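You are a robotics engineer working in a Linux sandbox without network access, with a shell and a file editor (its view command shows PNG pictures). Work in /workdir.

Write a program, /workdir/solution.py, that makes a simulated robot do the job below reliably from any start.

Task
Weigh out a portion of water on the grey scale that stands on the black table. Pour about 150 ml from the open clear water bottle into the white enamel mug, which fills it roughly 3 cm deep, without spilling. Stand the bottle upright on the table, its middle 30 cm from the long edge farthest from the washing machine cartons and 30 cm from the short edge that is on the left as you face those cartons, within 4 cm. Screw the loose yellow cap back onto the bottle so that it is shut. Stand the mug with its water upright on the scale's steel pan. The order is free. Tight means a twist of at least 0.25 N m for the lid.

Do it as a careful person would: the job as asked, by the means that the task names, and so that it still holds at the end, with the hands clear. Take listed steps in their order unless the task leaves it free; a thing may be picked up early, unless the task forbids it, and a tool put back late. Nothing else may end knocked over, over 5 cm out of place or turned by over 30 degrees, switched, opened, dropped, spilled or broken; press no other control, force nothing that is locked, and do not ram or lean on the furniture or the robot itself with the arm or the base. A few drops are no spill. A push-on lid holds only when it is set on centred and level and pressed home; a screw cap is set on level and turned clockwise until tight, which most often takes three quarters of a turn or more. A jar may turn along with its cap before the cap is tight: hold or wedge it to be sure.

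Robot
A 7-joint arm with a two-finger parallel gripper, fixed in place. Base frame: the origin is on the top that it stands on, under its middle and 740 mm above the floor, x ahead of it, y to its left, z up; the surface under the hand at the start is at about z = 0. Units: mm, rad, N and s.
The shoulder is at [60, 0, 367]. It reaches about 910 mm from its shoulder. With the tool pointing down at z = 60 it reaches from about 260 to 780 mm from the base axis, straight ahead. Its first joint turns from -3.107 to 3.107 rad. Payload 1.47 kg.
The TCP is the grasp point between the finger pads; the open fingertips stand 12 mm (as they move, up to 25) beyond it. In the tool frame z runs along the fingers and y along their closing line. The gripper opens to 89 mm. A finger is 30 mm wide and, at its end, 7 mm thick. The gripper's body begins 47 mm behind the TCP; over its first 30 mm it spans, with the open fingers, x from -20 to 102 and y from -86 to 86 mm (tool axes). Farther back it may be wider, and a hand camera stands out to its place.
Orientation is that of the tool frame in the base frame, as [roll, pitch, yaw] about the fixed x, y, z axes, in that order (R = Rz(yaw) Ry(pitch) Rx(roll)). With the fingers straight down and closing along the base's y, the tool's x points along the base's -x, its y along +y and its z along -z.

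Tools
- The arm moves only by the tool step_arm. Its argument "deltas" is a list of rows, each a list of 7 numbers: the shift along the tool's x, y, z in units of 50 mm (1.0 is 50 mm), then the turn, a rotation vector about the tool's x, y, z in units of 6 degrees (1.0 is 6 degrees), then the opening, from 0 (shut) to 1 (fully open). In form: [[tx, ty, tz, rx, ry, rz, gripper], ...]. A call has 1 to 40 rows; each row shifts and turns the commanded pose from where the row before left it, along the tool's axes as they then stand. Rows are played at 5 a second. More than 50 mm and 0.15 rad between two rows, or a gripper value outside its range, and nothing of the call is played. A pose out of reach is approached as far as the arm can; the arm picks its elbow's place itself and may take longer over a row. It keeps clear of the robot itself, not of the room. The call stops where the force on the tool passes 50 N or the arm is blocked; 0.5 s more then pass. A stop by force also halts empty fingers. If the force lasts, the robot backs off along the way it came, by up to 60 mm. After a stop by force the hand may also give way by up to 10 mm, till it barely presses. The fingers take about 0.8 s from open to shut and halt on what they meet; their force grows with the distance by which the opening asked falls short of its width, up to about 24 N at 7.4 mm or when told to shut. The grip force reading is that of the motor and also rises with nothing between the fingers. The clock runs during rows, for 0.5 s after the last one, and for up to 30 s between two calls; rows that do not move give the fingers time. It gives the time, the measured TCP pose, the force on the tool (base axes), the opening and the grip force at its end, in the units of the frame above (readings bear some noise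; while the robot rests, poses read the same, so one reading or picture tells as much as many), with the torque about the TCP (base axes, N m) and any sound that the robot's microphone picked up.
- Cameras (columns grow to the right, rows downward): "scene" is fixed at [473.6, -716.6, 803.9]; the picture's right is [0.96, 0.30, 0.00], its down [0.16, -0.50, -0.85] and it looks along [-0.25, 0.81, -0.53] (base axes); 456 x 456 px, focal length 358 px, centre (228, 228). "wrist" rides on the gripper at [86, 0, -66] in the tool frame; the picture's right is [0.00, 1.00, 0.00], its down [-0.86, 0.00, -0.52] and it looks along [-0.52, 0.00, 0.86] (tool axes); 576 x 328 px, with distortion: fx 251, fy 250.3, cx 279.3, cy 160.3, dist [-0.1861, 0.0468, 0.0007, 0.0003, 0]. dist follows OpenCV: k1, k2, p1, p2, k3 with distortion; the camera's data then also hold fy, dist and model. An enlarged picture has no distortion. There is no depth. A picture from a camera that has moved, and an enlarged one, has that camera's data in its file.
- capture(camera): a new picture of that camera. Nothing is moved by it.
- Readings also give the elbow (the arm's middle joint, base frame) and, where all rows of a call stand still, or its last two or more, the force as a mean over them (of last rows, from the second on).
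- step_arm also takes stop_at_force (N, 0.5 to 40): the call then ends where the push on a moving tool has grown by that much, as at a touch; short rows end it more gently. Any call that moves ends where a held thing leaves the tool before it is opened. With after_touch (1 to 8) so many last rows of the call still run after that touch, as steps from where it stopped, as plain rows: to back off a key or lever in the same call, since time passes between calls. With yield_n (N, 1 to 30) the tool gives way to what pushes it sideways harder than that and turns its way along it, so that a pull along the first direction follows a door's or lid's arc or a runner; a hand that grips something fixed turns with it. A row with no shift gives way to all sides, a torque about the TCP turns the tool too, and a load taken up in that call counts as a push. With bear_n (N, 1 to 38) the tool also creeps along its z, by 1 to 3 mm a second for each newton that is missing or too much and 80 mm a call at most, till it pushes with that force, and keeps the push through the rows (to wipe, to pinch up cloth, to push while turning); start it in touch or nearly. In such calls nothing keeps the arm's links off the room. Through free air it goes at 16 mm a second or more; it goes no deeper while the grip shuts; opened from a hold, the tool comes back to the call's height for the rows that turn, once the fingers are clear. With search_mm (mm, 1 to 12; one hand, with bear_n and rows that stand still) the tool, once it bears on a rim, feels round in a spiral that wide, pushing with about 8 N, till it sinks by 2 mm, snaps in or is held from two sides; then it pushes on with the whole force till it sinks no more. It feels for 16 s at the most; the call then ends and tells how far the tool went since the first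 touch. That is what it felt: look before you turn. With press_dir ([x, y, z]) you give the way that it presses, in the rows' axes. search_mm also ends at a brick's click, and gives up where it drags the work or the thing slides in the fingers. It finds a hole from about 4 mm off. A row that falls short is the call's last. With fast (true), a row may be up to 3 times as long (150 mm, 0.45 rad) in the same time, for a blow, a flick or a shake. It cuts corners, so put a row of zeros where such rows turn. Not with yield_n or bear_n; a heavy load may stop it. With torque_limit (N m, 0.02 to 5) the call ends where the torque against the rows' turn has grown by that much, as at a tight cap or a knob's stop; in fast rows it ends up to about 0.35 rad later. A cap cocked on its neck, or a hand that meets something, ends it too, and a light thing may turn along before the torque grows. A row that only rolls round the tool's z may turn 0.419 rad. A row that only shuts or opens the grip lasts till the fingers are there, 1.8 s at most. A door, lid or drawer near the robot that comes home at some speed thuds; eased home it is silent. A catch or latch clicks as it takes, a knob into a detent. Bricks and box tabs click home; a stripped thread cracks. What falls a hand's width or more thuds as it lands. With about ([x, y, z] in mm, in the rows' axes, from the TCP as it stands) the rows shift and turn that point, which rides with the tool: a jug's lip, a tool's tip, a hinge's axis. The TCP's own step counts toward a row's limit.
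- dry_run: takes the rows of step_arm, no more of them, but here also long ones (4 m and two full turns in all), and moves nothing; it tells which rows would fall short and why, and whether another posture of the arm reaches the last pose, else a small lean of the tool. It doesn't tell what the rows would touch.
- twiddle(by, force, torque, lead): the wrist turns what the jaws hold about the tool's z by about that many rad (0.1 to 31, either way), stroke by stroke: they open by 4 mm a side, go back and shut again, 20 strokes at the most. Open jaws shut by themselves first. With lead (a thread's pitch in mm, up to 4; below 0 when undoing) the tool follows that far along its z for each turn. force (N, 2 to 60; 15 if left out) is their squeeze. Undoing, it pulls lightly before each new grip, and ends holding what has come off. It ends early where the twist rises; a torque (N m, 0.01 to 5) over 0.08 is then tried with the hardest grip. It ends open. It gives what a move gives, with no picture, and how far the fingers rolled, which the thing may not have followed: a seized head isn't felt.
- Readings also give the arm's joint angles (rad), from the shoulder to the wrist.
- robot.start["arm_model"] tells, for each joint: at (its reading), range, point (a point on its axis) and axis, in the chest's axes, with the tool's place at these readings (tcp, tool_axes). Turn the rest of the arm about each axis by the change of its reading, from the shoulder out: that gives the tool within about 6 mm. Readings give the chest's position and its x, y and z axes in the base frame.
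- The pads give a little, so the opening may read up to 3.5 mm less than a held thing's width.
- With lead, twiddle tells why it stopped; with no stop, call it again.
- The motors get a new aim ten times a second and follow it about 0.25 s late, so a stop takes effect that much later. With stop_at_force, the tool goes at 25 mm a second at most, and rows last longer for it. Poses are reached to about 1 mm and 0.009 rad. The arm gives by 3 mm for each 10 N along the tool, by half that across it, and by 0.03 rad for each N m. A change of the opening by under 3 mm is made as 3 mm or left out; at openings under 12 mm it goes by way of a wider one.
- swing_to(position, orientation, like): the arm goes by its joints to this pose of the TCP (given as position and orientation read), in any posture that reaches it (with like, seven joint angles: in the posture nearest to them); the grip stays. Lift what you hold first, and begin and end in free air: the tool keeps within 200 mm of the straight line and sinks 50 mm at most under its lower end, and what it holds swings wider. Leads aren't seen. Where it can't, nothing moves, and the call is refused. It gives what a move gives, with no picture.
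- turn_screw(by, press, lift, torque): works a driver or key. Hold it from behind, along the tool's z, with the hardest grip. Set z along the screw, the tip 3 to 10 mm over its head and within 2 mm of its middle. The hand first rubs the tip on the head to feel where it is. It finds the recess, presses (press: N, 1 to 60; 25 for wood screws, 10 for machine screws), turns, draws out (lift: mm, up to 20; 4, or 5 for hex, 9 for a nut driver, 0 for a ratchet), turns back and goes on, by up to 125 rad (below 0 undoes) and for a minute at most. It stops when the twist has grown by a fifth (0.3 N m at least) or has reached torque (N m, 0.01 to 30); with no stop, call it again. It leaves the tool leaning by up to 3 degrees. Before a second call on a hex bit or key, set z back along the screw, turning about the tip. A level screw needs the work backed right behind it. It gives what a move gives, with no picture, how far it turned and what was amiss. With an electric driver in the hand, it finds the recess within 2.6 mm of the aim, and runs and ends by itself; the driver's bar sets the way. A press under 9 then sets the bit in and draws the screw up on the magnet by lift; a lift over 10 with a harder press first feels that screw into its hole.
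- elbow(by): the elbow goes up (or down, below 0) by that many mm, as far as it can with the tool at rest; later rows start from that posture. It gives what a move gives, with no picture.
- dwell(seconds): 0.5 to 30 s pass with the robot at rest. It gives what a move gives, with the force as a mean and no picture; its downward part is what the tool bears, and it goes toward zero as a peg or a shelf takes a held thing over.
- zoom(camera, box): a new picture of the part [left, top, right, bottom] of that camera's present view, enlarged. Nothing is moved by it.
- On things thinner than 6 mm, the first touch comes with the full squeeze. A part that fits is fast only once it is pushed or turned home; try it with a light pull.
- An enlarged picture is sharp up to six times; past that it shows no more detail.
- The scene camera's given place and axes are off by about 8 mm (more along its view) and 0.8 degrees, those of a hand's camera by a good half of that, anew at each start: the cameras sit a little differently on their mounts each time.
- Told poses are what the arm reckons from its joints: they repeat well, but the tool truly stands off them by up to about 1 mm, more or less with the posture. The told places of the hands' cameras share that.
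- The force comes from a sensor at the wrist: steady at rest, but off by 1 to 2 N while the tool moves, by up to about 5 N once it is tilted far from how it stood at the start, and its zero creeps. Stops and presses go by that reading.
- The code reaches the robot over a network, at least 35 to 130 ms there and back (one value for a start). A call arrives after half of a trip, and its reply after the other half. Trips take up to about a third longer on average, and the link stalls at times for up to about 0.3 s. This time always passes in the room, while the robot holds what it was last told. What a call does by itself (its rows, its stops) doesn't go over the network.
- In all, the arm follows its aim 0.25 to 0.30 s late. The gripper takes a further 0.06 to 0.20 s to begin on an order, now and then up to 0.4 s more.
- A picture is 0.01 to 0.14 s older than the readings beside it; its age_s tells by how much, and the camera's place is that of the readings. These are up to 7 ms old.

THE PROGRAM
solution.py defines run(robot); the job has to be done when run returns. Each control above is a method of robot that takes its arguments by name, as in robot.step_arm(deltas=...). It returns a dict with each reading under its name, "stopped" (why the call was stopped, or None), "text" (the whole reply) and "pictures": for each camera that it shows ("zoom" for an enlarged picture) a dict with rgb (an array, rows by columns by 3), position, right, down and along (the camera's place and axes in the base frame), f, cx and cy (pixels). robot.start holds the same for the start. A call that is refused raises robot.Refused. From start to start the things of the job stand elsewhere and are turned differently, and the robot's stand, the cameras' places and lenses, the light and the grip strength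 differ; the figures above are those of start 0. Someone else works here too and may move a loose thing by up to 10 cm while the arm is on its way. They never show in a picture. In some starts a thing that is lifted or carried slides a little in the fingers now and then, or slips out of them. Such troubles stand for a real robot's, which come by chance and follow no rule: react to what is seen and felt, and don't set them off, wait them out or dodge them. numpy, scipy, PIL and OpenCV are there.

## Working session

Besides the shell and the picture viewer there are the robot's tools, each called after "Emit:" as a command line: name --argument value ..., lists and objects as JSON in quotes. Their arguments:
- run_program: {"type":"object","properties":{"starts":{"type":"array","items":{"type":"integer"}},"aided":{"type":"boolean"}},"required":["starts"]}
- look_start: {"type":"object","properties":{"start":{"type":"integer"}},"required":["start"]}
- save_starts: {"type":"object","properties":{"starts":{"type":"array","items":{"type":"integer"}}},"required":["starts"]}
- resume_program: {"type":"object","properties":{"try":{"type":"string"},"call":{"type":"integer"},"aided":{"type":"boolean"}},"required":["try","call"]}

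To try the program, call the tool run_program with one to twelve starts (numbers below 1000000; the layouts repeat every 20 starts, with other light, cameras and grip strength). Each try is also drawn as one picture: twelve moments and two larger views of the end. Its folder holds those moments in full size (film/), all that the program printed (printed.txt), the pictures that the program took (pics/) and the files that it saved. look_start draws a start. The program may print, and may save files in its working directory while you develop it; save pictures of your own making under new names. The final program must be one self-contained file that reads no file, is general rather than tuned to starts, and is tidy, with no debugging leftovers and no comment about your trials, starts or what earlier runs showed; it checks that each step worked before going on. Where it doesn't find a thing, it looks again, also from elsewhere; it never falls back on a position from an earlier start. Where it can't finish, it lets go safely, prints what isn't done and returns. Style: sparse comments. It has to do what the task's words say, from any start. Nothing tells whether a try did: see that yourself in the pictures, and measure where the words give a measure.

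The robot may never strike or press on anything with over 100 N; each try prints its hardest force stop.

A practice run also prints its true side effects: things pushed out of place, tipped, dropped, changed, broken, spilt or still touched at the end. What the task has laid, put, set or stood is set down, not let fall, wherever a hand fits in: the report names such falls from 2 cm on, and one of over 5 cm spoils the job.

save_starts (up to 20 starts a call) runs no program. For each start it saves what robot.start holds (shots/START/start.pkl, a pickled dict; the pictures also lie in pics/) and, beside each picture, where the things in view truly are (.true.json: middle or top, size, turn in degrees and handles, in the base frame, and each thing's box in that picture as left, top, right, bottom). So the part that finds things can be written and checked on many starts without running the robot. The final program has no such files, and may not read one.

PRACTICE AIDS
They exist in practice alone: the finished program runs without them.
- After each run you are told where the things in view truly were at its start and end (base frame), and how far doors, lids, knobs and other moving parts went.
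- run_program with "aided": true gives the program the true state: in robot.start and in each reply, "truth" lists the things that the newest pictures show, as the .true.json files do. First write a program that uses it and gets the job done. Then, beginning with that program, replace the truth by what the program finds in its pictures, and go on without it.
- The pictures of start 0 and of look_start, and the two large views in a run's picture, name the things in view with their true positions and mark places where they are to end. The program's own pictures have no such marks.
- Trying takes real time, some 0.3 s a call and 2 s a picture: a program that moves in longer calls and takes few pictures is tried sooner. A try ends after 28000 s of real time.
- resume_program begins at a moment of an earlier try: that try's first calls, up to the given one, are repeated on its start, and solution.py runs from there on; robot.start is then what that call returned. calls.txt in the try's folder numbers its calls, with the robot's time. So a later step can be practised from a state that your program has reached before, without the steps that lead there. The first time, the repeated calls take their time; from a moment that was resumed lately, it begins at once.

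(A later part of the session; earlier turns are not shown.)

```bash
cd /workdir && sed -n 420,760p src/50_job.py
```

```text
                if abs(felt - expected) > 9:
                    self.poured += max(felt, 0)
                    brim = reached if felt > 9 else None
                elif expected:
                    self.poured += (felt + expected) / 2
                    brim = reached
                log('  pour', round(arm.clock), round(tilt, 2), round(reached, 2), 'felt', round(felt), 'expected', round(expected), 'sum', round(self.poured))  #dev
                if self.poured > aim - 9:
                    return brim
                step = max(0, (brim or 0) - reached) + np.clip(0.9 * (aim - self.poured), 9, 28) / per_degree
                if tilt + step > np.degrees(MAX_TILT):
                    raise Failed("no more water comes out of the bottle")
                sweep(tilt, tilt + step, 0.15)
                tilt += step
        finally:
            sweep(tilt_of(arm.aim[1]), 0, 0.4)
            arm.trail = trail

    def pour(self):
        arm, room = self.arm, self.room
        choice, brim = self.take_bottle(self.bottle_ways), None
        self.carry(choice)
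        for _ in range(6):
            self.check_grip()
            rim = at_height(room.place[MUG] + MUG_R * heading(circle(6)), PAN_Z + MUG_H)
            moved = self.peek(rim, UP, lambda: self.see(MUG))
            log('mug moved', moved)  #dev
            if moved is None or not self.mug_on_pan():
                raise Failed("the mug is no longer in its place on the pan")
            self.check_grip()
            if self.plan.slide > 24:
                break
            if moved > 8:
                options = self.plan.pours(self.plan.here().add(yaw=yaw_of(arm.aim[1])[None]), arm.aim[0])
                if not len(options):
                    raise Failed("the mug is out of the bottle's reach")
                choice = options.best(1).take(0)
                self.carry(choice)
                continue
            brim = self.tip(choice, PORTION if self.poured > PORTION - 80 else PORTION - 40, brim)
            self.check_grip()
            self.peek(room.display([-50, 0, 50]), at_height(heading(room.scale[2] - np.pi / 2), 0), self.take_reading)
            if self.portion_in() or not self.weighed:
                break
        self.stand_bottle()

    def stand_bottle(self):
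        arm, room = self.arm, self.room
        self.check_grip()
        options = self.ways_down(self.plan.here(), arm.aim[0][None], yaw_of(arm.aim[1])[None])
        if not len(options):
            raise Failed("no place to stand the bottle")
        choice = options.best(1).take(0)
        self.carry(choice)
        self.check_grip()
        arm.move(at_height(arm.aim[0], GRIP_Z + self.plan.slide + 28), speed=90)
        self.set_down(50, FULL_OPEN)
        room.place[RING] = choice.spot
        arm.move(arm.aim[0] - at_height(STAND_OFF * heading(choice.down_yaw), 0), speed=50)
        self.rise()
        if self.see(RING) is None:
            self.find(RING)

    def move_bottle(self):
        xy = self.room.place

        def planned():
            o = self.plan.bottle_grips(xy[RING], CARRY_Z)
            return self.ways_down(o, np.tile(at_height(xy[RING], CARRY_Z), (len(o), 1)), o.yaw)
        self.take_bottle(planned)
        self.stand_bottle()

    # The cap.

    def turns(self):
        return self.plan.turns(self.room.place[RING][None], self.room.shapes(RING))

    def take_cap(self):
        """Gives the lean of the fingers and the place of the cap's lower face in tool axes."""
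        arm, room = self.arm, self.room

        def steps(choice):
            xy = room.place[CAP]
            return cap_grip(xy, room.ground(xy), choice.yaw, choice.lean) + CAP_STEPS
        choice = self.approach(CAP, lambda: self.plan.cap_moves(room.place[CAP]), steps, 60, 1)
        self.way_back, xy = choice.first, room.place[CAP]
        arm.move_exactly(steps(choice)[-1] - CAP_STEPS[-1], hand(choice.yaw, choice.lean), 40)
        offset = (at_height(xy, room.ground(xy)) - arm.p) @ arm.R * [1, 0, 1]
        log('cap offset', offset, arm.p, choice.lean)  #dev
        self.take(CAP, 31, 10)
        self.rise()
        return choice.lean, offset

    def move_cap(self):
        """Takes the cap to a spot with room to turn it over."""
        spots = self.plan.free_spots(CAP, 70, self.room.place[CAP])
        spot = next((xy for xy in spots if len(self.plan.cap_rolls(xy)) > 8), None)
        if spot is None:
            raise Failed("no room to turn the cap over")
        lean, _ = self.take_cap()
        choice = self.go(self.plan.cap_moves(spot, [lean]), "put the cap down")
        self.arm.move(choice.low + 10 * UP)
        self.set_down(20, 60)
        self.room.place[CAP] = spot
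        self.rise()

    def turn_cap_over(self):
        """Rolls the cap onto its edge, and from there onto its other face."""
        arm, room = self.arm, self.room
        if len(self.plan.cap_rolls(room.place[CAP])) < 4:
            self.move_cap()

        def poses(choice):
            return roll_poses(room.place[CAP], room.ground(room.place[CAP]), choice.yaw)
        points, axes = poses(self.approach(CAP, lambda: self.plan.cap_rolls(room.place[CAP]),
                                           lambda choice: poses(choice)[0][0] + CAP_STEPS, 60, 1))
        self.eyes.forget(CAP)
        for _ in range(2):
            arm.move_exactly(points[0], axes[0], 40)
            arm.grip(0)
            log('roll', arm.width, arm.p)  #dev
            if abs(arm.width - 31) > 5:
                raise Failed("the cap could not be turned over")
            arm.travel((points, axes), 40)
            arm.grip(42)
            arm.travel((points[:0:-1], axes[:0:-1]), 40)
        self.upside_down = False
        self.find(CAP)

    def seat_cap(self, R, offset):
        """Taps the cap lightly on the neck, each time where the neck is most likely to be, until it sinks over it."""
        arm, spots = self.arm, Map(self.room.place[RING], 6, 0.2).xy
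        odds = (1 + norm(spots - self.room.place[RING]) ** 2 / 6) ** -3
        rim = None
        for _ in range(30):
            spot = spots.reshape(-1, 2)[blur(odds, 2).argmax()]
            arm.move_exactly(at_height(spot, rim + 2 if rim else BOTTLE_H + 9) - R @ offset, R, 30)
            if not arm.touch(12 if rim else 20, 3) or not self.gripping():
                raise Failed("the cap did not come down on the bottle")
            cap = arm.p + arm.R @ offset
            log('tap', ((cap - at_height(self.room.place[RING], BOTTLE_H)) @ hand(yaw_of(R)) * [1, 1, -1]).round(1))  #dev
            if cap[2] < max(rim or 0, BOTTLE_H) - 3.5:
                return
            rim = max(rim or 0, cap[2])
            odds *= 1 - 0.9 / (1 + (norm(spots - cap[:2]) / 0.65) ** 8)
            arm.move(arm.aim[0] + 2.5 * UP, speed=30)
        self.upside_down = True
        raise Failed("the cap does not go onto the neck")

    def set_cap_on(self):
        arm, room = self.arm, self.room
        if not len(self.turns()):
            self.move_bottle()
        lean, offset = self.take_cap()

        def steps(choice):
            return at_height(room.place[RING], BOTTLE_H + np.array([30, 14])) - hand(choice.yaw, lean) @ offset
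        choice = self.approach(RING, lambda: self.plan.cap_settings(lean, offset), steps, None, 1)
        self.seat_cap(hand(choice.yaw, lean), offset)
        self.cap_on, self.held = True, None
        del room.place[CAP]
        self.eyes.forget(RING)
        if lean:
            self.release(50)
            self.rise()
        self.screw(gripped=not lean)

    def over_cap(self):
        self.approach(RING, self.turns, lambda choice: at_height(self.room.place[RING], np.array([252.0])), 50, 1)

    def turn_back(self, start):
        arm = self.arm
        arm.sync()
        turned = wrap(yaw_of(start) - yaw_of(arm.R) - STROKE / 2) + STROKE / 2
        arm.travel(spin_on_the_spot(arm.p[None], rot_z(-turned)[None] @ start, turned, 8), rate=0.7)
        arm.move(at_height(self.room.place[RING], 252))
        self.eyes.forget(CAPPED)

    def screw(self, gripped=False):
        """Starts the cap on its thread with one stroke, bearing on it lightly."""
        arm = self.arm
        if not gripped:
            self.over_cap()
            arm.move_exactly(at_height(self.room.place[RING], TURN_Z), arm.aim[1], 40)
            arm.grip(0)
        if abs(arm.width - 31) > 4:
            raise Failed("the cap is not between the fingers")
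        p, R = arm.aim
        arm.play([(p, rot_z(-a) @ R) for a in np.linspace(0, STROKE, 14)[1:]], bear_n=5, torque_limit=0.15)
        log('stroke', arm.p, arm.torque, arm.force, arm.width)  #dev
        self.threaded = True
        self.release(50)
        self.turn_back(hand(yaw_of(R)))
        snap(self)  #dev
        self.tighten(over=True)

    def tighten(self, over=False):
        if not over:
            self.over_cap()
        start = hand(yaw_of(self.arm.aim[1]))
        for _ in range(6):
            if self.see(RING, reach=20) is None:
                self.over_cap()
                start = hand(yaw_of(self.arm.aim[1]))
            self.arm.move_exactly(at_height(self.room.place[RING], SHUT_H + 35), start)
            self.tight = self.pin_and_twist()
            if self.tight:
                return self.rise()
            self.turn_back(start)
        raise Failed("the cap is not tight")

    def pin_and_twist(self):
        """Pins the bottle to the table with the fingertips on its cap, so that it can't turn along, and twists.
        Tells whether the cap has become tight."""
        arm = self.arm
        arm.grip(0)
        if not arm.touch(14, 2):
            raise Failed("the cap is not on the bottle")
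        log('cap top', arm.p)  #dev
        arm.move(arm.aim[0] + UP)
        arm.rest(2)
        zero = np.r_[arm.force, 1000 * arm.torque]
        J = arm.kin.jacobian(arm.q[None])[2][0]
        give = J / JOINT_STIFFNESS @ J.T + np.diag([0.15, 0.15, 0.31, 3e-5, 3e-5, 0])

        def load():
            return np.r_[arm.force, 1000 * arm.torque] - zero

        def press(push, twist=0.0):
            """Brings the push to that force and every other load to nothing."""
            error = (load() - [0, 0, push, 0, 0, 0]) * [0.7, 0.7, 1, 0.7, 0.7, 0]
            level = 0.4 * np.cross(arm.R[:, 2], -UP)[:2]
            shift = np.r_[(give @ error)[:5] + np.r_[0, 0, 0, 2e-5 * error[3:5] + level], -twist]
            p, R = arm.aim
            arm.play([(p + t * shift[:3], rot(t * shift[3:]) @ R) for t in ((0.5, 1) if twist else (0.5, 1, 1, 1))])
            log('  press', round(push), arm.p, np.degrees(arm.R[:2, 2]), arm.width, load().round(1))  #dev
        twists, turned = [0.0] * 3, 0.0
        for _ in range(60):
            if np.sum(np.array(twists) > 0.3) > 2 or turned > STROKE - 0.1 or arm.width > 10 or norm(arm.R[:2, 2]) > 0.05:
                break
            if load()[2] < PIN_FORCE - 5:
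                press(min(PIN_FORCE, load()[2] + np.clip(load()[2], 3, 8)))
            else:
                step = 0.14 if twists[-1] < 0.1 else 0.07
                press(PIN_FORCE, step)
                turned += step
                twists.append(load()[5] / 1000)
        down = arm.p[2] < SHUT_H + 25
        for push in (28, 14):
            if load()[2] > push:
                press(push)
        arm.play([(arm.aim[0] + rise * UP, arm.aim[1]) for rise in (2, 4, 6)])
        arm.grip(50)
        arm.sync()
        arm.move(at_height(arm.p, SHUT_H + 35), speed=40)
        log('twists', (np.array(twists[3:]) * 100).round().astype(int), down)  #dev
        return down and sorted(twists)[-2] > 0.285

    def deliver(self):
        """Carries the shut bottle to its goal by the cap."""
        arm, room = self.arm, self.room

        def steps(choice):
            return at_height(room.place[RING], BOTTLE_H - 4 + np.array([28, 0])) - 14 * hand(choice.yaw, choice.lean)[:, 2]
        choice = self.approach(RING, lambda: self.plan.deliveries(30), steps, 60)
        if self.take(RING, 31, 10) < 40:
            raise Failed("the bottle did not come up with its cap")
        arm.move(at_height(arm.aim[0], choice.p1[2]), speed=50)
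        self.carry(choice, 90)
        room.place[RING] = room.goal
        arm.move(arm.aim[0] - 15 * UP, speed=40)
        self.set_down(30, 60)
        arm.move(arm.aim[0] + 50 * UP, speed=50)

    # The whole.

    def mug_on_pan(self):
        return bool(self.room.on_pan(self.room.place[MUG], MUG_R + 8))

    def portion_in(self):
        return self.poured > PORTION - 12

    def check(self):
        """Looks where the loose things really are."""
        for kind in list(self.room.place):
            self.find(kind)
        log('checked', {kind.name: xy for kind, xy in self.room.place.items()}, self.room.mark)  #dev

    def undone(self):
        """What is still to do, with the steps that do it."""
        if self.room is None or len(self.room.place) + self.cap_on < 3:
            return [("finding the things, and all that follows", self.survey)]
        steps = [(self.mug_on_pan(), "standing the mug on the scale", self.mug_to_scale),
                 (self.weighed, "reading the scale", self.weigh),
                 (self.portion_in(), "pouring the portion", self.pour),
                 (not self.upside_down, "turning the cap over", self.turn_cap_over),
                 (self.cap_on, "setting the cap on", self.set_cap_on),
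                 (self.threaded, "screwing the cap on", self.screw),
                 (self.tight, "tightening the cap", self.tighten),
                 (norm(self.room.place[RING] - self.room.mark) < 30, "standing the bottle at its place", self.deliver)]
        return [(what, step) for done, what, step in steps if not done]


def run(robot):
    job = Job(robot)
    restore(job)  #dev
    troubles, sure = [], False
    for _ in range(30):
        undone = job.undone()
        if (sure and not undone) or len(troubles) > 6:
            break
        try:
            if job.room and (not undone or job.doubted):
                job.check()
                sure, job.doubted = True, False
            else:
                sure = False
                log('STEP', undone[0][0], round(job.arm.clock))  #dev
                snap(job)  #dev
                undone[0][1]()
        except Failed as trouble:
            log('TROUBLE', trouble, round(job.arm.clock), job.arm.p, job.arm.width)  #dev
            troubles.append(str(trouble))
            job.doubted = True
            try:
                job.let_go()
            except Failed as trouble:
                log('TROUBLE in letting go', trouble)  #dev
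                troubles.append(str(trouble))
    log('END', round(job.arm.clock), [what for what, _ in job.undone()], troubles)  #dev
    if job.undone() or not sure:
        print("Not done:", "; ".join(what for what, _ in job.undone()) or "the last check", "- because", *troubles[-1:])
```

```bash
cd /workdir && cat src/40_plan.py
```

```text
# ---------------------------------------------------------------- the room and the plans

SAFE_Z = 265.0
PINCH_Z = 82.0
LYING_Z, LYING_HOLD = 48.0, 50.0
RIGHTING = np.radians(np.arange(-15, 76, 10))
GRIP_Z = 115.0
GRIP_LEAN = np.radians(80)
GRIP_WIDTH = 64.0
STAND_OFF = 35.0
CARRY_Z = 252.0
MAX_TILT = np.radians(100)
DETOURS = [(0, 0), (95, 0), (0, -110), (0, 110), (95, 110), (95, -110)]
PROFILE = np.array([(28, 34), (56, 34), (84, 34), (112, 34), (138, 32), (163, 25), (184, 18), (204, 17)], float)
BOTTLE_AXIS = hand(0, GRIP_LEAN)[2]
HELD_MUG = np.array([(x, 41 + y, z, 28) for x in (-17, 17) for y in (-17, 17) for z in (22, 64)] +
                    [(0, 101, 40, 22), (35, 90, 40, 22), (-35, 90, 40, 22), (55, 66, 40, 22), (-55, 66, 40, 22)], float)
CAP_LEANS = np.radians([0, 20, -20, 35, -35])
ROLL = np.radians(np.arange(-32, 50, 9))
TURN_Z = 229.0
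STROKE = np.radians(150)


class Room:
    """What is known of the room: poses of the table and the scale, places of the loose things."""

    def __init__(self, table, scale):
        self.table, self.scale = table, scale
        self.place = {}
        self.clutter = []
        self.handle = 0.0

    @property
    def mark(self):
        return to_base(self.table, TABLE / 2 - GOAL_INSET)

    @property
    def goal(self):
        """The mark, or a spot close by if something stands too near it."""
        spots = Map(self.mark, 24, 3).xy.reshape(-1, 2)
        spots = spots[norm(spots - self.mark) <= 24]
        room = distance(at_height(spots, 50), self.shapes(RING) + OWN_STAND) - BOTTLE_R
        return spots[np.argmax(np.minimum(room, 20) - 0.2 * norm(spots - self.mark))]

    @property
    def mug_target(self):
        return to_base(self.scale, (0, -20))

    def display(self, x):
        return at_height(to_base(self.scale, np.stack(np.broadcast_arrays(x, DISPLAY_Y), -1)), DISPLAY_Z)

    def on_pan(self, xy, inset=0.0):
        return np.all(np.abs(to_local(self.scale, xy)) < PAN / 2 - inset, -1)

    def ground(self, xy):
        return PAN_Z if self.on_pan(xy) else 0.0

    def fixtures(self):
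        def part(pose, y, z0, z1, half, radius=0.0):
            return prism(to_base(pose, (0, y)), z0, z1, half, radius, pose[2])
        return [part(self.scale, 20, 0, PAN_Z, (160, 140)), part(self.scale, -160, 0, 82, (160, 42)),
                part(self.scale, 142, 0, 330, (0, 0), 18), part(self.scale, 142, 312, 428, (88, 26)),
                part(self.table, -1350, -740, 700, (2000, 510))] + self.clutter

    def shapes(self, *without):
        shapes = self.fixtures()
        for kind, xy in self.place.items():
            z = self.ground(xy)
            if kind in without:
                continue
            if kind is RING:
                shapes += [prism(xy, z, z + top, radius=r) for top, r in ((150, 34), (180, 27), (220, 18))]
            elif kind is MUG:
                shapes += [prism(xy, z, z + MUG_H, radius=MUG_R), prism(xy + 60 * heading(self.handle), z, z + 72, radius=16)]
            else:
                shapes.append(prism(xy, z, z + CAP_H, radius=CAP_R))
        return shapes


def pour_poses(mug, yaw, side, tilts, slide):
    """Poses that tip the held bottle from upright; from 50 degrees on its lip hangs over the mug's rim point."""
    axis = at_height(heading(yaw), 0) * side[:, None]
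    toward = np.cross(axis, UP)[:, None]
    late = np.maximum(tilts, np.radians(50))
    c, s = np.cos(late), np.sin(late)
    reach = BOTTLE_H - GRIP_Z
    out = 12 + reach * s + 12 * c
    height = np.maximum(29 + 12 * s - reach * c, 23 - MUG_H + GRIP_Z * c + BOTTLE_R * s)
    early = 1 - np.minimum(tilts / late, 1)
    out = out + (128 - out) * early
    height = height + (CARRY_Z - PAN_Z - MUG_H - height) * early + 14 * np.sin(np.pi * early)
    axes = rot(axis[:, None] * tilts[:, None]) @ hand(yaw, GRIP_LEAN)[:, None]
    return mug - toward * out[:, None] + UP * height[:, None] + slide * axes @ BOTTLE_AXIS, axes


def tilt_of(R):
    """The tilt of the held bottle, in degrees."""
    return np.degrees(np.arccos(np.clip(R[2] @ BOTTLE_AXIS, -1, 1)))


def yaw_of(R):
    """The yaw of hand() for a tool whose closing line is level."""
    return np.arctan2(R[..., 0, 1], -R[..., 1, 1])


class Options:
    """A batch of ways to go on: the posture that each has reached, its margin, and whatever describes it."""

    def __init__(self, kin, **columns):
        self.kin, self.columns = kin, columns

    def __getattr__(self, name):
        if name not in self.columns:
        return self.columns[name]

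    def __len__(self):
        return len(self.q)

    def take(self, index, **more):
        return Options(self.kin, **{**{name: column[index] for name, column in self.columns.items()}, **more})

    def add(self, **columns):
        return Options(self.kin, **{**self.columns, **columns})

    def times(self, **choices):
        """Each option with each of the choices."""
        old, new = grid(np.arange(len(self)), np.arange(len(next(iter(choices.values())))))
        return self.take(old, **{name: np.asarray(column)[new] for name, column in choices.items()})

    def follow(self, path, space, stay=False):
        q, margin = self.kin.follow(self.q, path, space, self.margin)
        return self.add(q=self.q if stay else q, margin=margin).take(margin > 0)

    def best(self, count):
        return self.take(np.argsort(self.cost - np.minimum(self.margin, 22))[:count])

    def merged(self, other):
        return Options(self.kin, **{name: np.concatenate([column, other.columns[name]])
                                    for name, column in self.columns.items()})


class Planner:
    def __init__(self, arm, room):
        self.arm, self.kin, self.room = arm, arm.kin, room
        self.slide = 0.0

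    def here(self):
        return Options(self.kin, q=self.arm.q[None], margin=np.array([40.0]), cost=np.zeros(1))

    def starts(self, p, R, space, tries, cost=0.0, **columns):
        """Postures at these poses, to be reached through free air."""
        q, index = self.kin.postures(p, R, tries)
        margin = np.minimum(self.kin.clearance(q, space) - 8, 150 * (self.kin.slack(q) - 0.1))
        cost = np.broadcast_to(cost, len(p))[index] + 0.8 * norm(q - self.arm.q) + 4 * np.abs(q[:, 2])
        columns = {name: column[index] if np.ndim(column) else np.full(len(q), column) for name, column in columns.items()}
        return Options(self.kin, q=q, first=q, margin=margin, cost=cost, **columns).take(margin > 0)

    def carries(self, options, p0, R0, p1, spin, space, then=lambda options: options):
        """Carries each option from p0 to p1, with detours if the direct ways are tight."""
        options, found = options.add(p0=p0, R0=R0, p1=p1, spin=spin), None
        for number, (rise, bulge) in enumerate(DETOURS):
            tried = options.add(detour=np.full(len(options), number), cost=options.cost + 2 * np.abs(spin) + 4 * bool(number))
            tried = then(tried.follow(arc(p0, p1, R0, spin, 26, rise, bulge), space))
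            found = tried if found is None else found.merged(tried)
            if np.sum(found.margin > 15) > 2:
                break
        return found

    def views(self, kind, xy, leans, gaps):
        """Postures from which the camera sees that place."""
        target = at_height(xy, self.room.ground(xy) + kind.z)
        yaw, lean, gap = grid(circle(12), np.radians(leans), gaps)
        R = hand(yaw, lean)
        p = target - R[..., 2] * ((max(SAFE_Z, target[2] + 50) + gap - target[2]) / np.cos(lean))[:, None]
        eye = p + turn(R, CAMERA)
        sight = eye[:, None] + (target - eye)[:, None] * np.linspace(0, 0.8, 14)[:, None]
        free = distance(sight, self.room.shapes(kind) + OWN_STAND).min(1) > 0.8 * kind.radius
        slant = norm((eye - target)[:, :2]) / (eye - target)[:, 2]
        return self.starts(p[free], R[free], Space(self.room.shapes()), 4, (14 * slant + gap / 30)[free],
                           yaw=yaw[free], lean=lean[free], gap=gap[free])

    def fronts(self, point, outward):
        """Postures from which the camera faces that point of an upright face."""
        aside, above, far, way = grid(np.radians([0, 22, -22, 44, -44]), np.radians([15, 30, 45]), [200, 290, 380], [1, -1])
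        R = hand(outward + aside + np.pi * (way > 0), way * (np.pi / 2 - above) + np.arccos(CAMERA_AXES[2, 2]))
        p = point - far[:, None] * (R @ CAMERA_AXES[:, 2]) - R @ CAMERA
        return self.starts(p, R, Space(self.room.shapes()), 6, 6 * np.abs(aside) + 6 * above + far / 60, spot=p)

    def bottle_grips(self, xy, lift_to):
        space, around = Space(self.room.shapes()), Space(self.room.shapes(RING))
        yaw = circle(24)
        back = xy - STAND_OFF * heading(yaw)
        o = self.starts(at_height(back, SAFE_Z), hand(yaw, GRIP_LEAN), space, 10, yaw=yaw, back=back, lean=GRIP_LEAN)
        o = o.follow(line(at_height(o.back, SAFE_Z), at_height(o.back, GRIP_Z), hand(o.yaw, GRIP_LEAN), 5), around)
        o = o.follow(line(at_height(o.back, GRIP_Z), at_height(xy, GRIP_Z), hand(o.yaw, GRIP_LEAN), 2), around)
        held = np.tile(at_height(xy, GRIP_Z), (len(o), 1))
        o = o.follow(line(held, at_height(xy, lift_to), hand(o.yaw, GRIP_LEAN), 4), Space(around.shapes, GRIP_WIDTH))
        return o.take(distinct(o, 60))

    def held_bottle(self):
        return np.c_[(PROFILE[:, :1] - GRIP_Z - self.slide) * BOTTLE_AXIS, PROFILE[:, 1]]

    def holding(self):
        return Space(self.room.shapes(RING), GRIP_WIDTH, self.held_bottle())

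    def pours(self, o, p0):
        """From holding the bottle upright at p0 with the options' yaw, on to pouring."""
        xy = self.room.place[MUG]
        mug = at_height(xy, PAN_Z + MUG_H)
        tilts = np.linspace(0, MAX_TILT, 14)
        yaw, side = grid(circle(18), [-1.0, 1.0])
        poses = pour_poses(mug, yaw, side, tilts, self.slide)
        handle = prism(xy + 60 * heading(self.room.handle), 0, mug[2] - 10, radius=14)
        tipping = Space(self.room.shapes(RING, MUG) + [handle], GRIP_WIDTH, self.held_bottle() - [0, 0, 0, 6])
        able = self.starts(poses[0][:, -2], poses[1][:, -2], tipping, 6, number=np.arange(len(yaw)))
        number = np.unique(able.number)
        o = o.times(number=number, pour_yaw=yaw[number], side=side[number])
        return self.carries(o, np.tile(p0, (len(o), 1)), hand(o.yaw, GRIP_LEAN), poses[0][o.number, 0],
                            wrap(o.pour_yaw - o.yaw), self.holding(),
                            lambda o: o.follow(pick(poses, o.number), tipping, stay=True))

    def peeks(self, points, facing):
        """Ways to hold the upright bottle so that the camera sees these points past it, from about that side."""
        p0, R0 = self.arm.aim
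        steps = np.arange(-240, 241, 40)
        dx, dy, z, spin = grid(steps, steps, p0[2] + np.arange(0, 201, 40), np.radians(np.arange(-90, 91, 15)))
        p, R = at_height(p0[:2] + np.c_[dx, dy], z), hand(yaw_of(R0) + spin, GRIP_LEAN)
        sight = (points - p[:, None]) @ R - CAMERA
        seen = unit(sight) @ CAMERA_AXES
        good = np.all((np.abs(seen[..., 0]) < 1.1 * seen[..., 2]) & (np.abs(seen[..., 1]) < 0.57 * seen[..., 2]), 1)
        eye = p + turn(R, CAMERA) - points.mean(0)
        good &= (unit(eye) @ facing > 0.62) & (norm(eye) > 130) & (norm(eye) < 480)
        index = np.flatnonzero(good)
        for ball in self.holding().tool[len(HAND_SPHERES):]:
            aside = norm(np.cross(unit(sight[index]), ball[:3] - CAMERA))
            index = index[np.all(aside > ball[3] + 4, 1)]
        cost = (norm(p - p0) / 25 + 4 * np.abs(spin) + 12 * (1 - unit(eye) @ facing) + norm(eye) / 100)[index]
        index, cost = index[np.argsort(cost)[:600]], np.sort(cost)[:600]
        o = self.here().times(p1=p[index], spin=spin[index], cost=cost)
        o = o.add(p0=np.tile(p0, (len(o), 1)), R0=np.tile(R0, (len(o), 1, 1)), detour=np.zeros(len(o), int))
        return o.follow(arc(o.p0, o.p1, o.R0, o.spin, 14), self.holding())

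    def set_downs(self, o, p0, yaw0, spots):
        """From holding the bottle upright at p0, on to standing it at one of the spots and leaving it."""
        around, height = Space(self.room.shapes(RING)), CARRY_Z + self.slide
        number, yaw = grid(np.arange(len(spots)), circle(24))
        able = np.unique(self.starts(at_height(spots[number], GRIP_Z), hand(yaw, GRIP_LEAN), around, 6,
                                     number=np.arange(len(yaw))).number)
        o = o.add(from_p=p0, from_yaw=yaw0).times(spot=spots[number[able]], down_yaw=yaw[able], rank=number[able])

        def leave(o):
            for a, za, b, zb, count in ((0, height, 0, GRIP_Z, 4), (0, GRIP_Z, 1, GRIP_Z, 2), (1, GRIP_Z, 1, SAFE_Z, 4)):
                back = STAND_OFF * heading(o.down_yaw)
                o = o.follow(line(at_height(o.spot - a * back, za), at_height(o.spot - b * back, zb),
                                  hand(o.down_yaw, GRIP_LEAN), count), around)
            return o
        return self.carries(o.add(cost=o.cost + o.rank / 4), o.from_p, hand(o.from_yaw, GRIP_LEAN), at_height(o.spot, height),
                            wrap(o.down_yaw - o.from_yaw), self.holding(), leave)

    def mug_moves(self):
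        xy, target, shapes = self.room.place[MUG], self.room.mug_target, self.room.shapes(MUG)
        low, high = self.room.ground(xy) + PINCH_Z, PAN_Z + PINCH_Z + 38
        aside = np.radians([0, 20, -20, 40, -40, 65, -65])
        yaw = self.room.handle + np.pi / 2 + aside
        wall = xy + pinch_offset(yaw)
        o = self.starts(at_height(wall, SAFE_Z), hand(yaw), Space(self.room.shapes()), 24, 5 * np.abs(aside),
                        yaw=yaw, lean=0.0, wall=wall)
        o = o.follow(line(at_height(o.wall, SAFE_Z), at_height(o.wall, low), hand(o.yaw), 5), Space(shapes, 44))
        o = o.follow(line(at_height(o.wall, low), at_height(o.wall, high), hand(o.yaw), 4), Space(shapes, 8))
        o = o.take(distinct(o, 50)).times(spin=np.radians(np.arange(-165, 181, 15)))
        end = target + pinch_offset(o.yaw + o.spin)
        o = o.add(cost=o.cost + 3 * np.abs(wrap(self.room.handle + o.spin - azimuth(target))))

        def leave(o):
            rest, R = at_height(o.p1, PAN_Z + PINCH_Z - 10), hand(o.yaw + o.spin)
            return o.follow(join(line(o.p1, rest, R, 2), line(rest, at_height(rest, SAFE_Z + 20), R, 3)), Space(shapes, 44))
        return self.carries(o, at_height(o.wall, high), hand(o.yaw), at_height(end, high), o.spin,
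                            Space(shapes, 8, HELD_MUG), leave)

    def mug_liftings(self, xy, yaw):
        """Ways to take the lying mug across its body at xy, turn it upright over the pan and leave it there."""
        shapes, high = self.room.shapes(MUG), PAN_Z + 95
        top, low, lifted = (at_height(xy, z)[None] for z in (SAFE_Z, LYING_Z, high))
        R = hand(yaw, RIGHTING[:1])
        o = self.starts(top, R, Space(self.room.shapes()), 80, yaw=yaw)
        o = o.follow(pick(join(line(top, low, R, 6), line(low, lifted, R, 4)), [0] * len(o)), Space(shapes, 30))
        o = o.take(distinct(o, 20)).times(spin=np.radians(np.arange(-165, 181, 15)))

        def leave(o):
            axes, rest = hand((yaw + o.spin)[:, None], RIGHTING), at_height(o.p1, PAN_Z + LYING_HOLD)
            R, back = axes[:, -1], rest - 60 * axes[:, -1, :, 2]
            return o.follow(join((np.repeat(o.p1[:, None], len(RIGHTING), 1), axes), line(o.p1, rest, R, 2),
                                 line(rest, back, R, 2), line(back, at_height(back, SAFE_Z), R, 3)), Space(shapes))
        end = at_height(self.room.mug_target, np.full(len(o), high))
        return self.carries(o, np.repeat(lifted, len(o), 0), np.repeat(R, len(o), 0), end, o.spin,
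                            Space(shapes, FULL_OPEN, [(0, 0, 0, 72)]), leave)

    def turns(self, spots, shapes):
        """Postures over a bottle at these spots, from which the hand can come down and turn its cap."""
        number, yaw = grid(np.arange(len(spots)), circle(12))
        o = self.starts(at_height(spots[number], SAFE_Z + 10), hand(yaw), Space(shapes, 50), 6,
                        yaw=yaw, lean=0.0, spot=spots[number], number=number)
        top, low = at_height(o.spot, SAFE_Z + 10), at_height(o.spot, TURN_Z - 6)
        o = o.follow(join(line(top, low, hand(o.yaw), 2), spin_on_the_spot(low, hand(o.yaw), -STROKE, 12)), Space(shapes, 50))
        return o.take(np.abs(o.first[:, 4]) < 1.0)

    def free_spots(self, kind, gap, near):
        """Spots on the table within easy reach, that far from everything else; the nearest first."""
        spots = Map(self.room.table, 700, 50).xy.reshape(-1, 2)
        reach = norm(spots - SHOULDER)
        spots = spots[on_table(self.room.table, spots, 90) & (reach > 310) & (reach < 620) & (spots[:, 0] > 0) &
                      (distance(at_height(spots, 5), self.room.shapes(kind) + OWN_STAND) > gap)]
        return spots[np.argsort(norm(spots - near))[:60]]

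    def capping_spots(self):
        """Where to stand the bottle for capping: its goal if the hand can turn the cap there, and free spots near it."""
        spots = np.vstack([self.room.goal, self.free_spots(RING, 85, self.room.goal)[::2]])
        o = self.turns(spots, self.room.shapes(RING))
        able = np.unique(o.number[o.margin > 12])
        return spots[able[able == 0]], spots[able[able > 0]]

    def cap_moves(self, xy, leans=CAP_LEANS):
        """Ways to take or leave the cap at xy, if need be with leaning fingers."""
        yaw, lean = grid(circle(24), leans)
        low = cap_grip(xy, self.room.ground(xy), yaw, lean)
        o = self.starts(at_height(low, SAFE_Z), hand(yaw, lean), Space(self.room.shapes()), 6, 22 * np.abs(lean) + 6 * (lean != 0),
                        yaw=yaw, lean=lean, low=low)
        return o.follow(line(at_height(o.low, SAFE_Z), o.low, hand(o.yaw, o.lean), 7), Space(self.room.shapes(CAP), 60))

    def cap_rolls(self, xy):
        yaw = circle(24)
        points, axes = roll_poses(xy, self.room.ground(xy), yaw)
        top = at_height(points[:, 0], SAFE_Z)
        path = join(line(top, points[:, 0], axes[:, 0], 7), (points, axes))
        o = self.starts(top, axes[:, 0], Space(self.room.shapes()), 30, yaw=yaw, lean=ROLL[0], number=np.arange(len(yaw)))
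        return o.follow(pick(path, o.number), Space(self.room.shapes(CAP), 44))

    def cap_settings(self, lean, offset):
        """Postures over the bottle for the held cap, whose middle is at offset in tool axes."""
        yaw = circle(24)
        low = at_height(self.room.place[RING], BOTTLE_H - 9) - turn(hand(yaw, lean), offset)
        space = Space(self.room.shapes(RING), 50)
        o = self.starts(low + 60 * UP, hand(yaw, lean), space, 8, yaw=yaw, lean=lean, low=low)
        o = o.follow(line(o.low + 60 * UP, o.low, hand(o.yaw, lean), 2), space)
        if lean == 0:
            o = o.follow(spin_on_the_spot(o.low, hand(o.yaw), -STROKE, 12), space)
        return o.add(cost=o.cost + 4 * np.abs(o.first[:, 4]))

    def deliveries(self, lift):
        """Ways to take the shut bottle by its cap and stand it at its goal."""
        xy, shapes = self.room.place[RING], self.room.shapes(RING)
        found = None
        for lean in np.radians([0, -25, 25, -45, 45]):
            yaw = circle(18)
            low = at_height(xy, BOTTLE_H - 4) - 14 * hand(yaw, lean)[..., 2]
            load = np.c_[(at_height((0, 0), PROFILE[:, 0] - BOTTLE_H + 4) @ hand(0, lean)) + [0, 0, 14], PROFILE[:, 1]]
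            o = self.starts(low + 55 * UP, hand(yaw, lean), Space(shapes, 60), 5, 4 * abs(lean),
                            yaw=yaw, lean=lean, low=low)
            o = o.follow(line(o.low + 55 * UP, o.low, hand(o.yaw, lean), 2), Space(shapes, 60))
            o = o.follow(line(o.low, o.low + lift * UP, hand(o.yaw, lean), 3), Space(shapes, 32))
            o = o.take(distinct(o, 24)).times(spin=np.radians(np.arange(-120, 121, 20)))
            end = at_height(self.room.goal, BOTTLE_H - 4 + lift) - 14 * hand(o.yaw + o.spin, lean)[..., 2]

            def leave(o):
                rest, R = o.p1 - lift * UP, hand(o.yaw + o.spin, o.lean)
                return o.follow(join(line(o.p1, rest, R, 3), line(rest, rest + 50 * UP, R, 2)), Space(shapes, 60))
            o = self.carries(o, o.low + lift * UP, hand(o.yaw, lean), end, o.spin, Space(shapes, 32, load), leave)
            found = o if found is None else found.merged(o)
        return found


def pinch_offset(yaw):
    """From the mug's middle to where the fingers pinch its wall."""
    return (MUG_R - 2) * heading(yaw + np.pi / 2)


def cap_grip(xy, ground, yaw, lean):
    """The TCP's place at which the lowest part of the pads holds the cap just above the ground."""
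    tip = np.stack([-8 * np.sign(lean), 0 * lean, np.full(np.shape(lean), 24.5)], -1)
    return at_height(xy, ground + 1.8 + 7 * np.abs(np.sin(lean))) - turn(hand(yaw, lean), tip)


def roll_poses(xy, ground, yaw):
    """Poses in which the fingertips lift the cap a little and give it most of a quarter turn."""
    axes = hand(yaw[..., None], np.r_[ROLL[0], ROLL])
    return at_height(xy, ground + np.r_[8, np.full(len(ROLL), 19)]) - axes @ [4, 0, 23.5], axes


def distinct(options, count):
    """The best of the options, leaving out those whose posture is nearly that of a better one."""
    chosen = []
    for i in np.argsort(options.cost - np.minimum(options.margin, 22)):
        if len(chosen) < count and all(np.abs(options.q[i] - options.q[j]).max() > 0.22 for j in chosen):
            chosen.append(i)
    return np.array(chosen, int)
```

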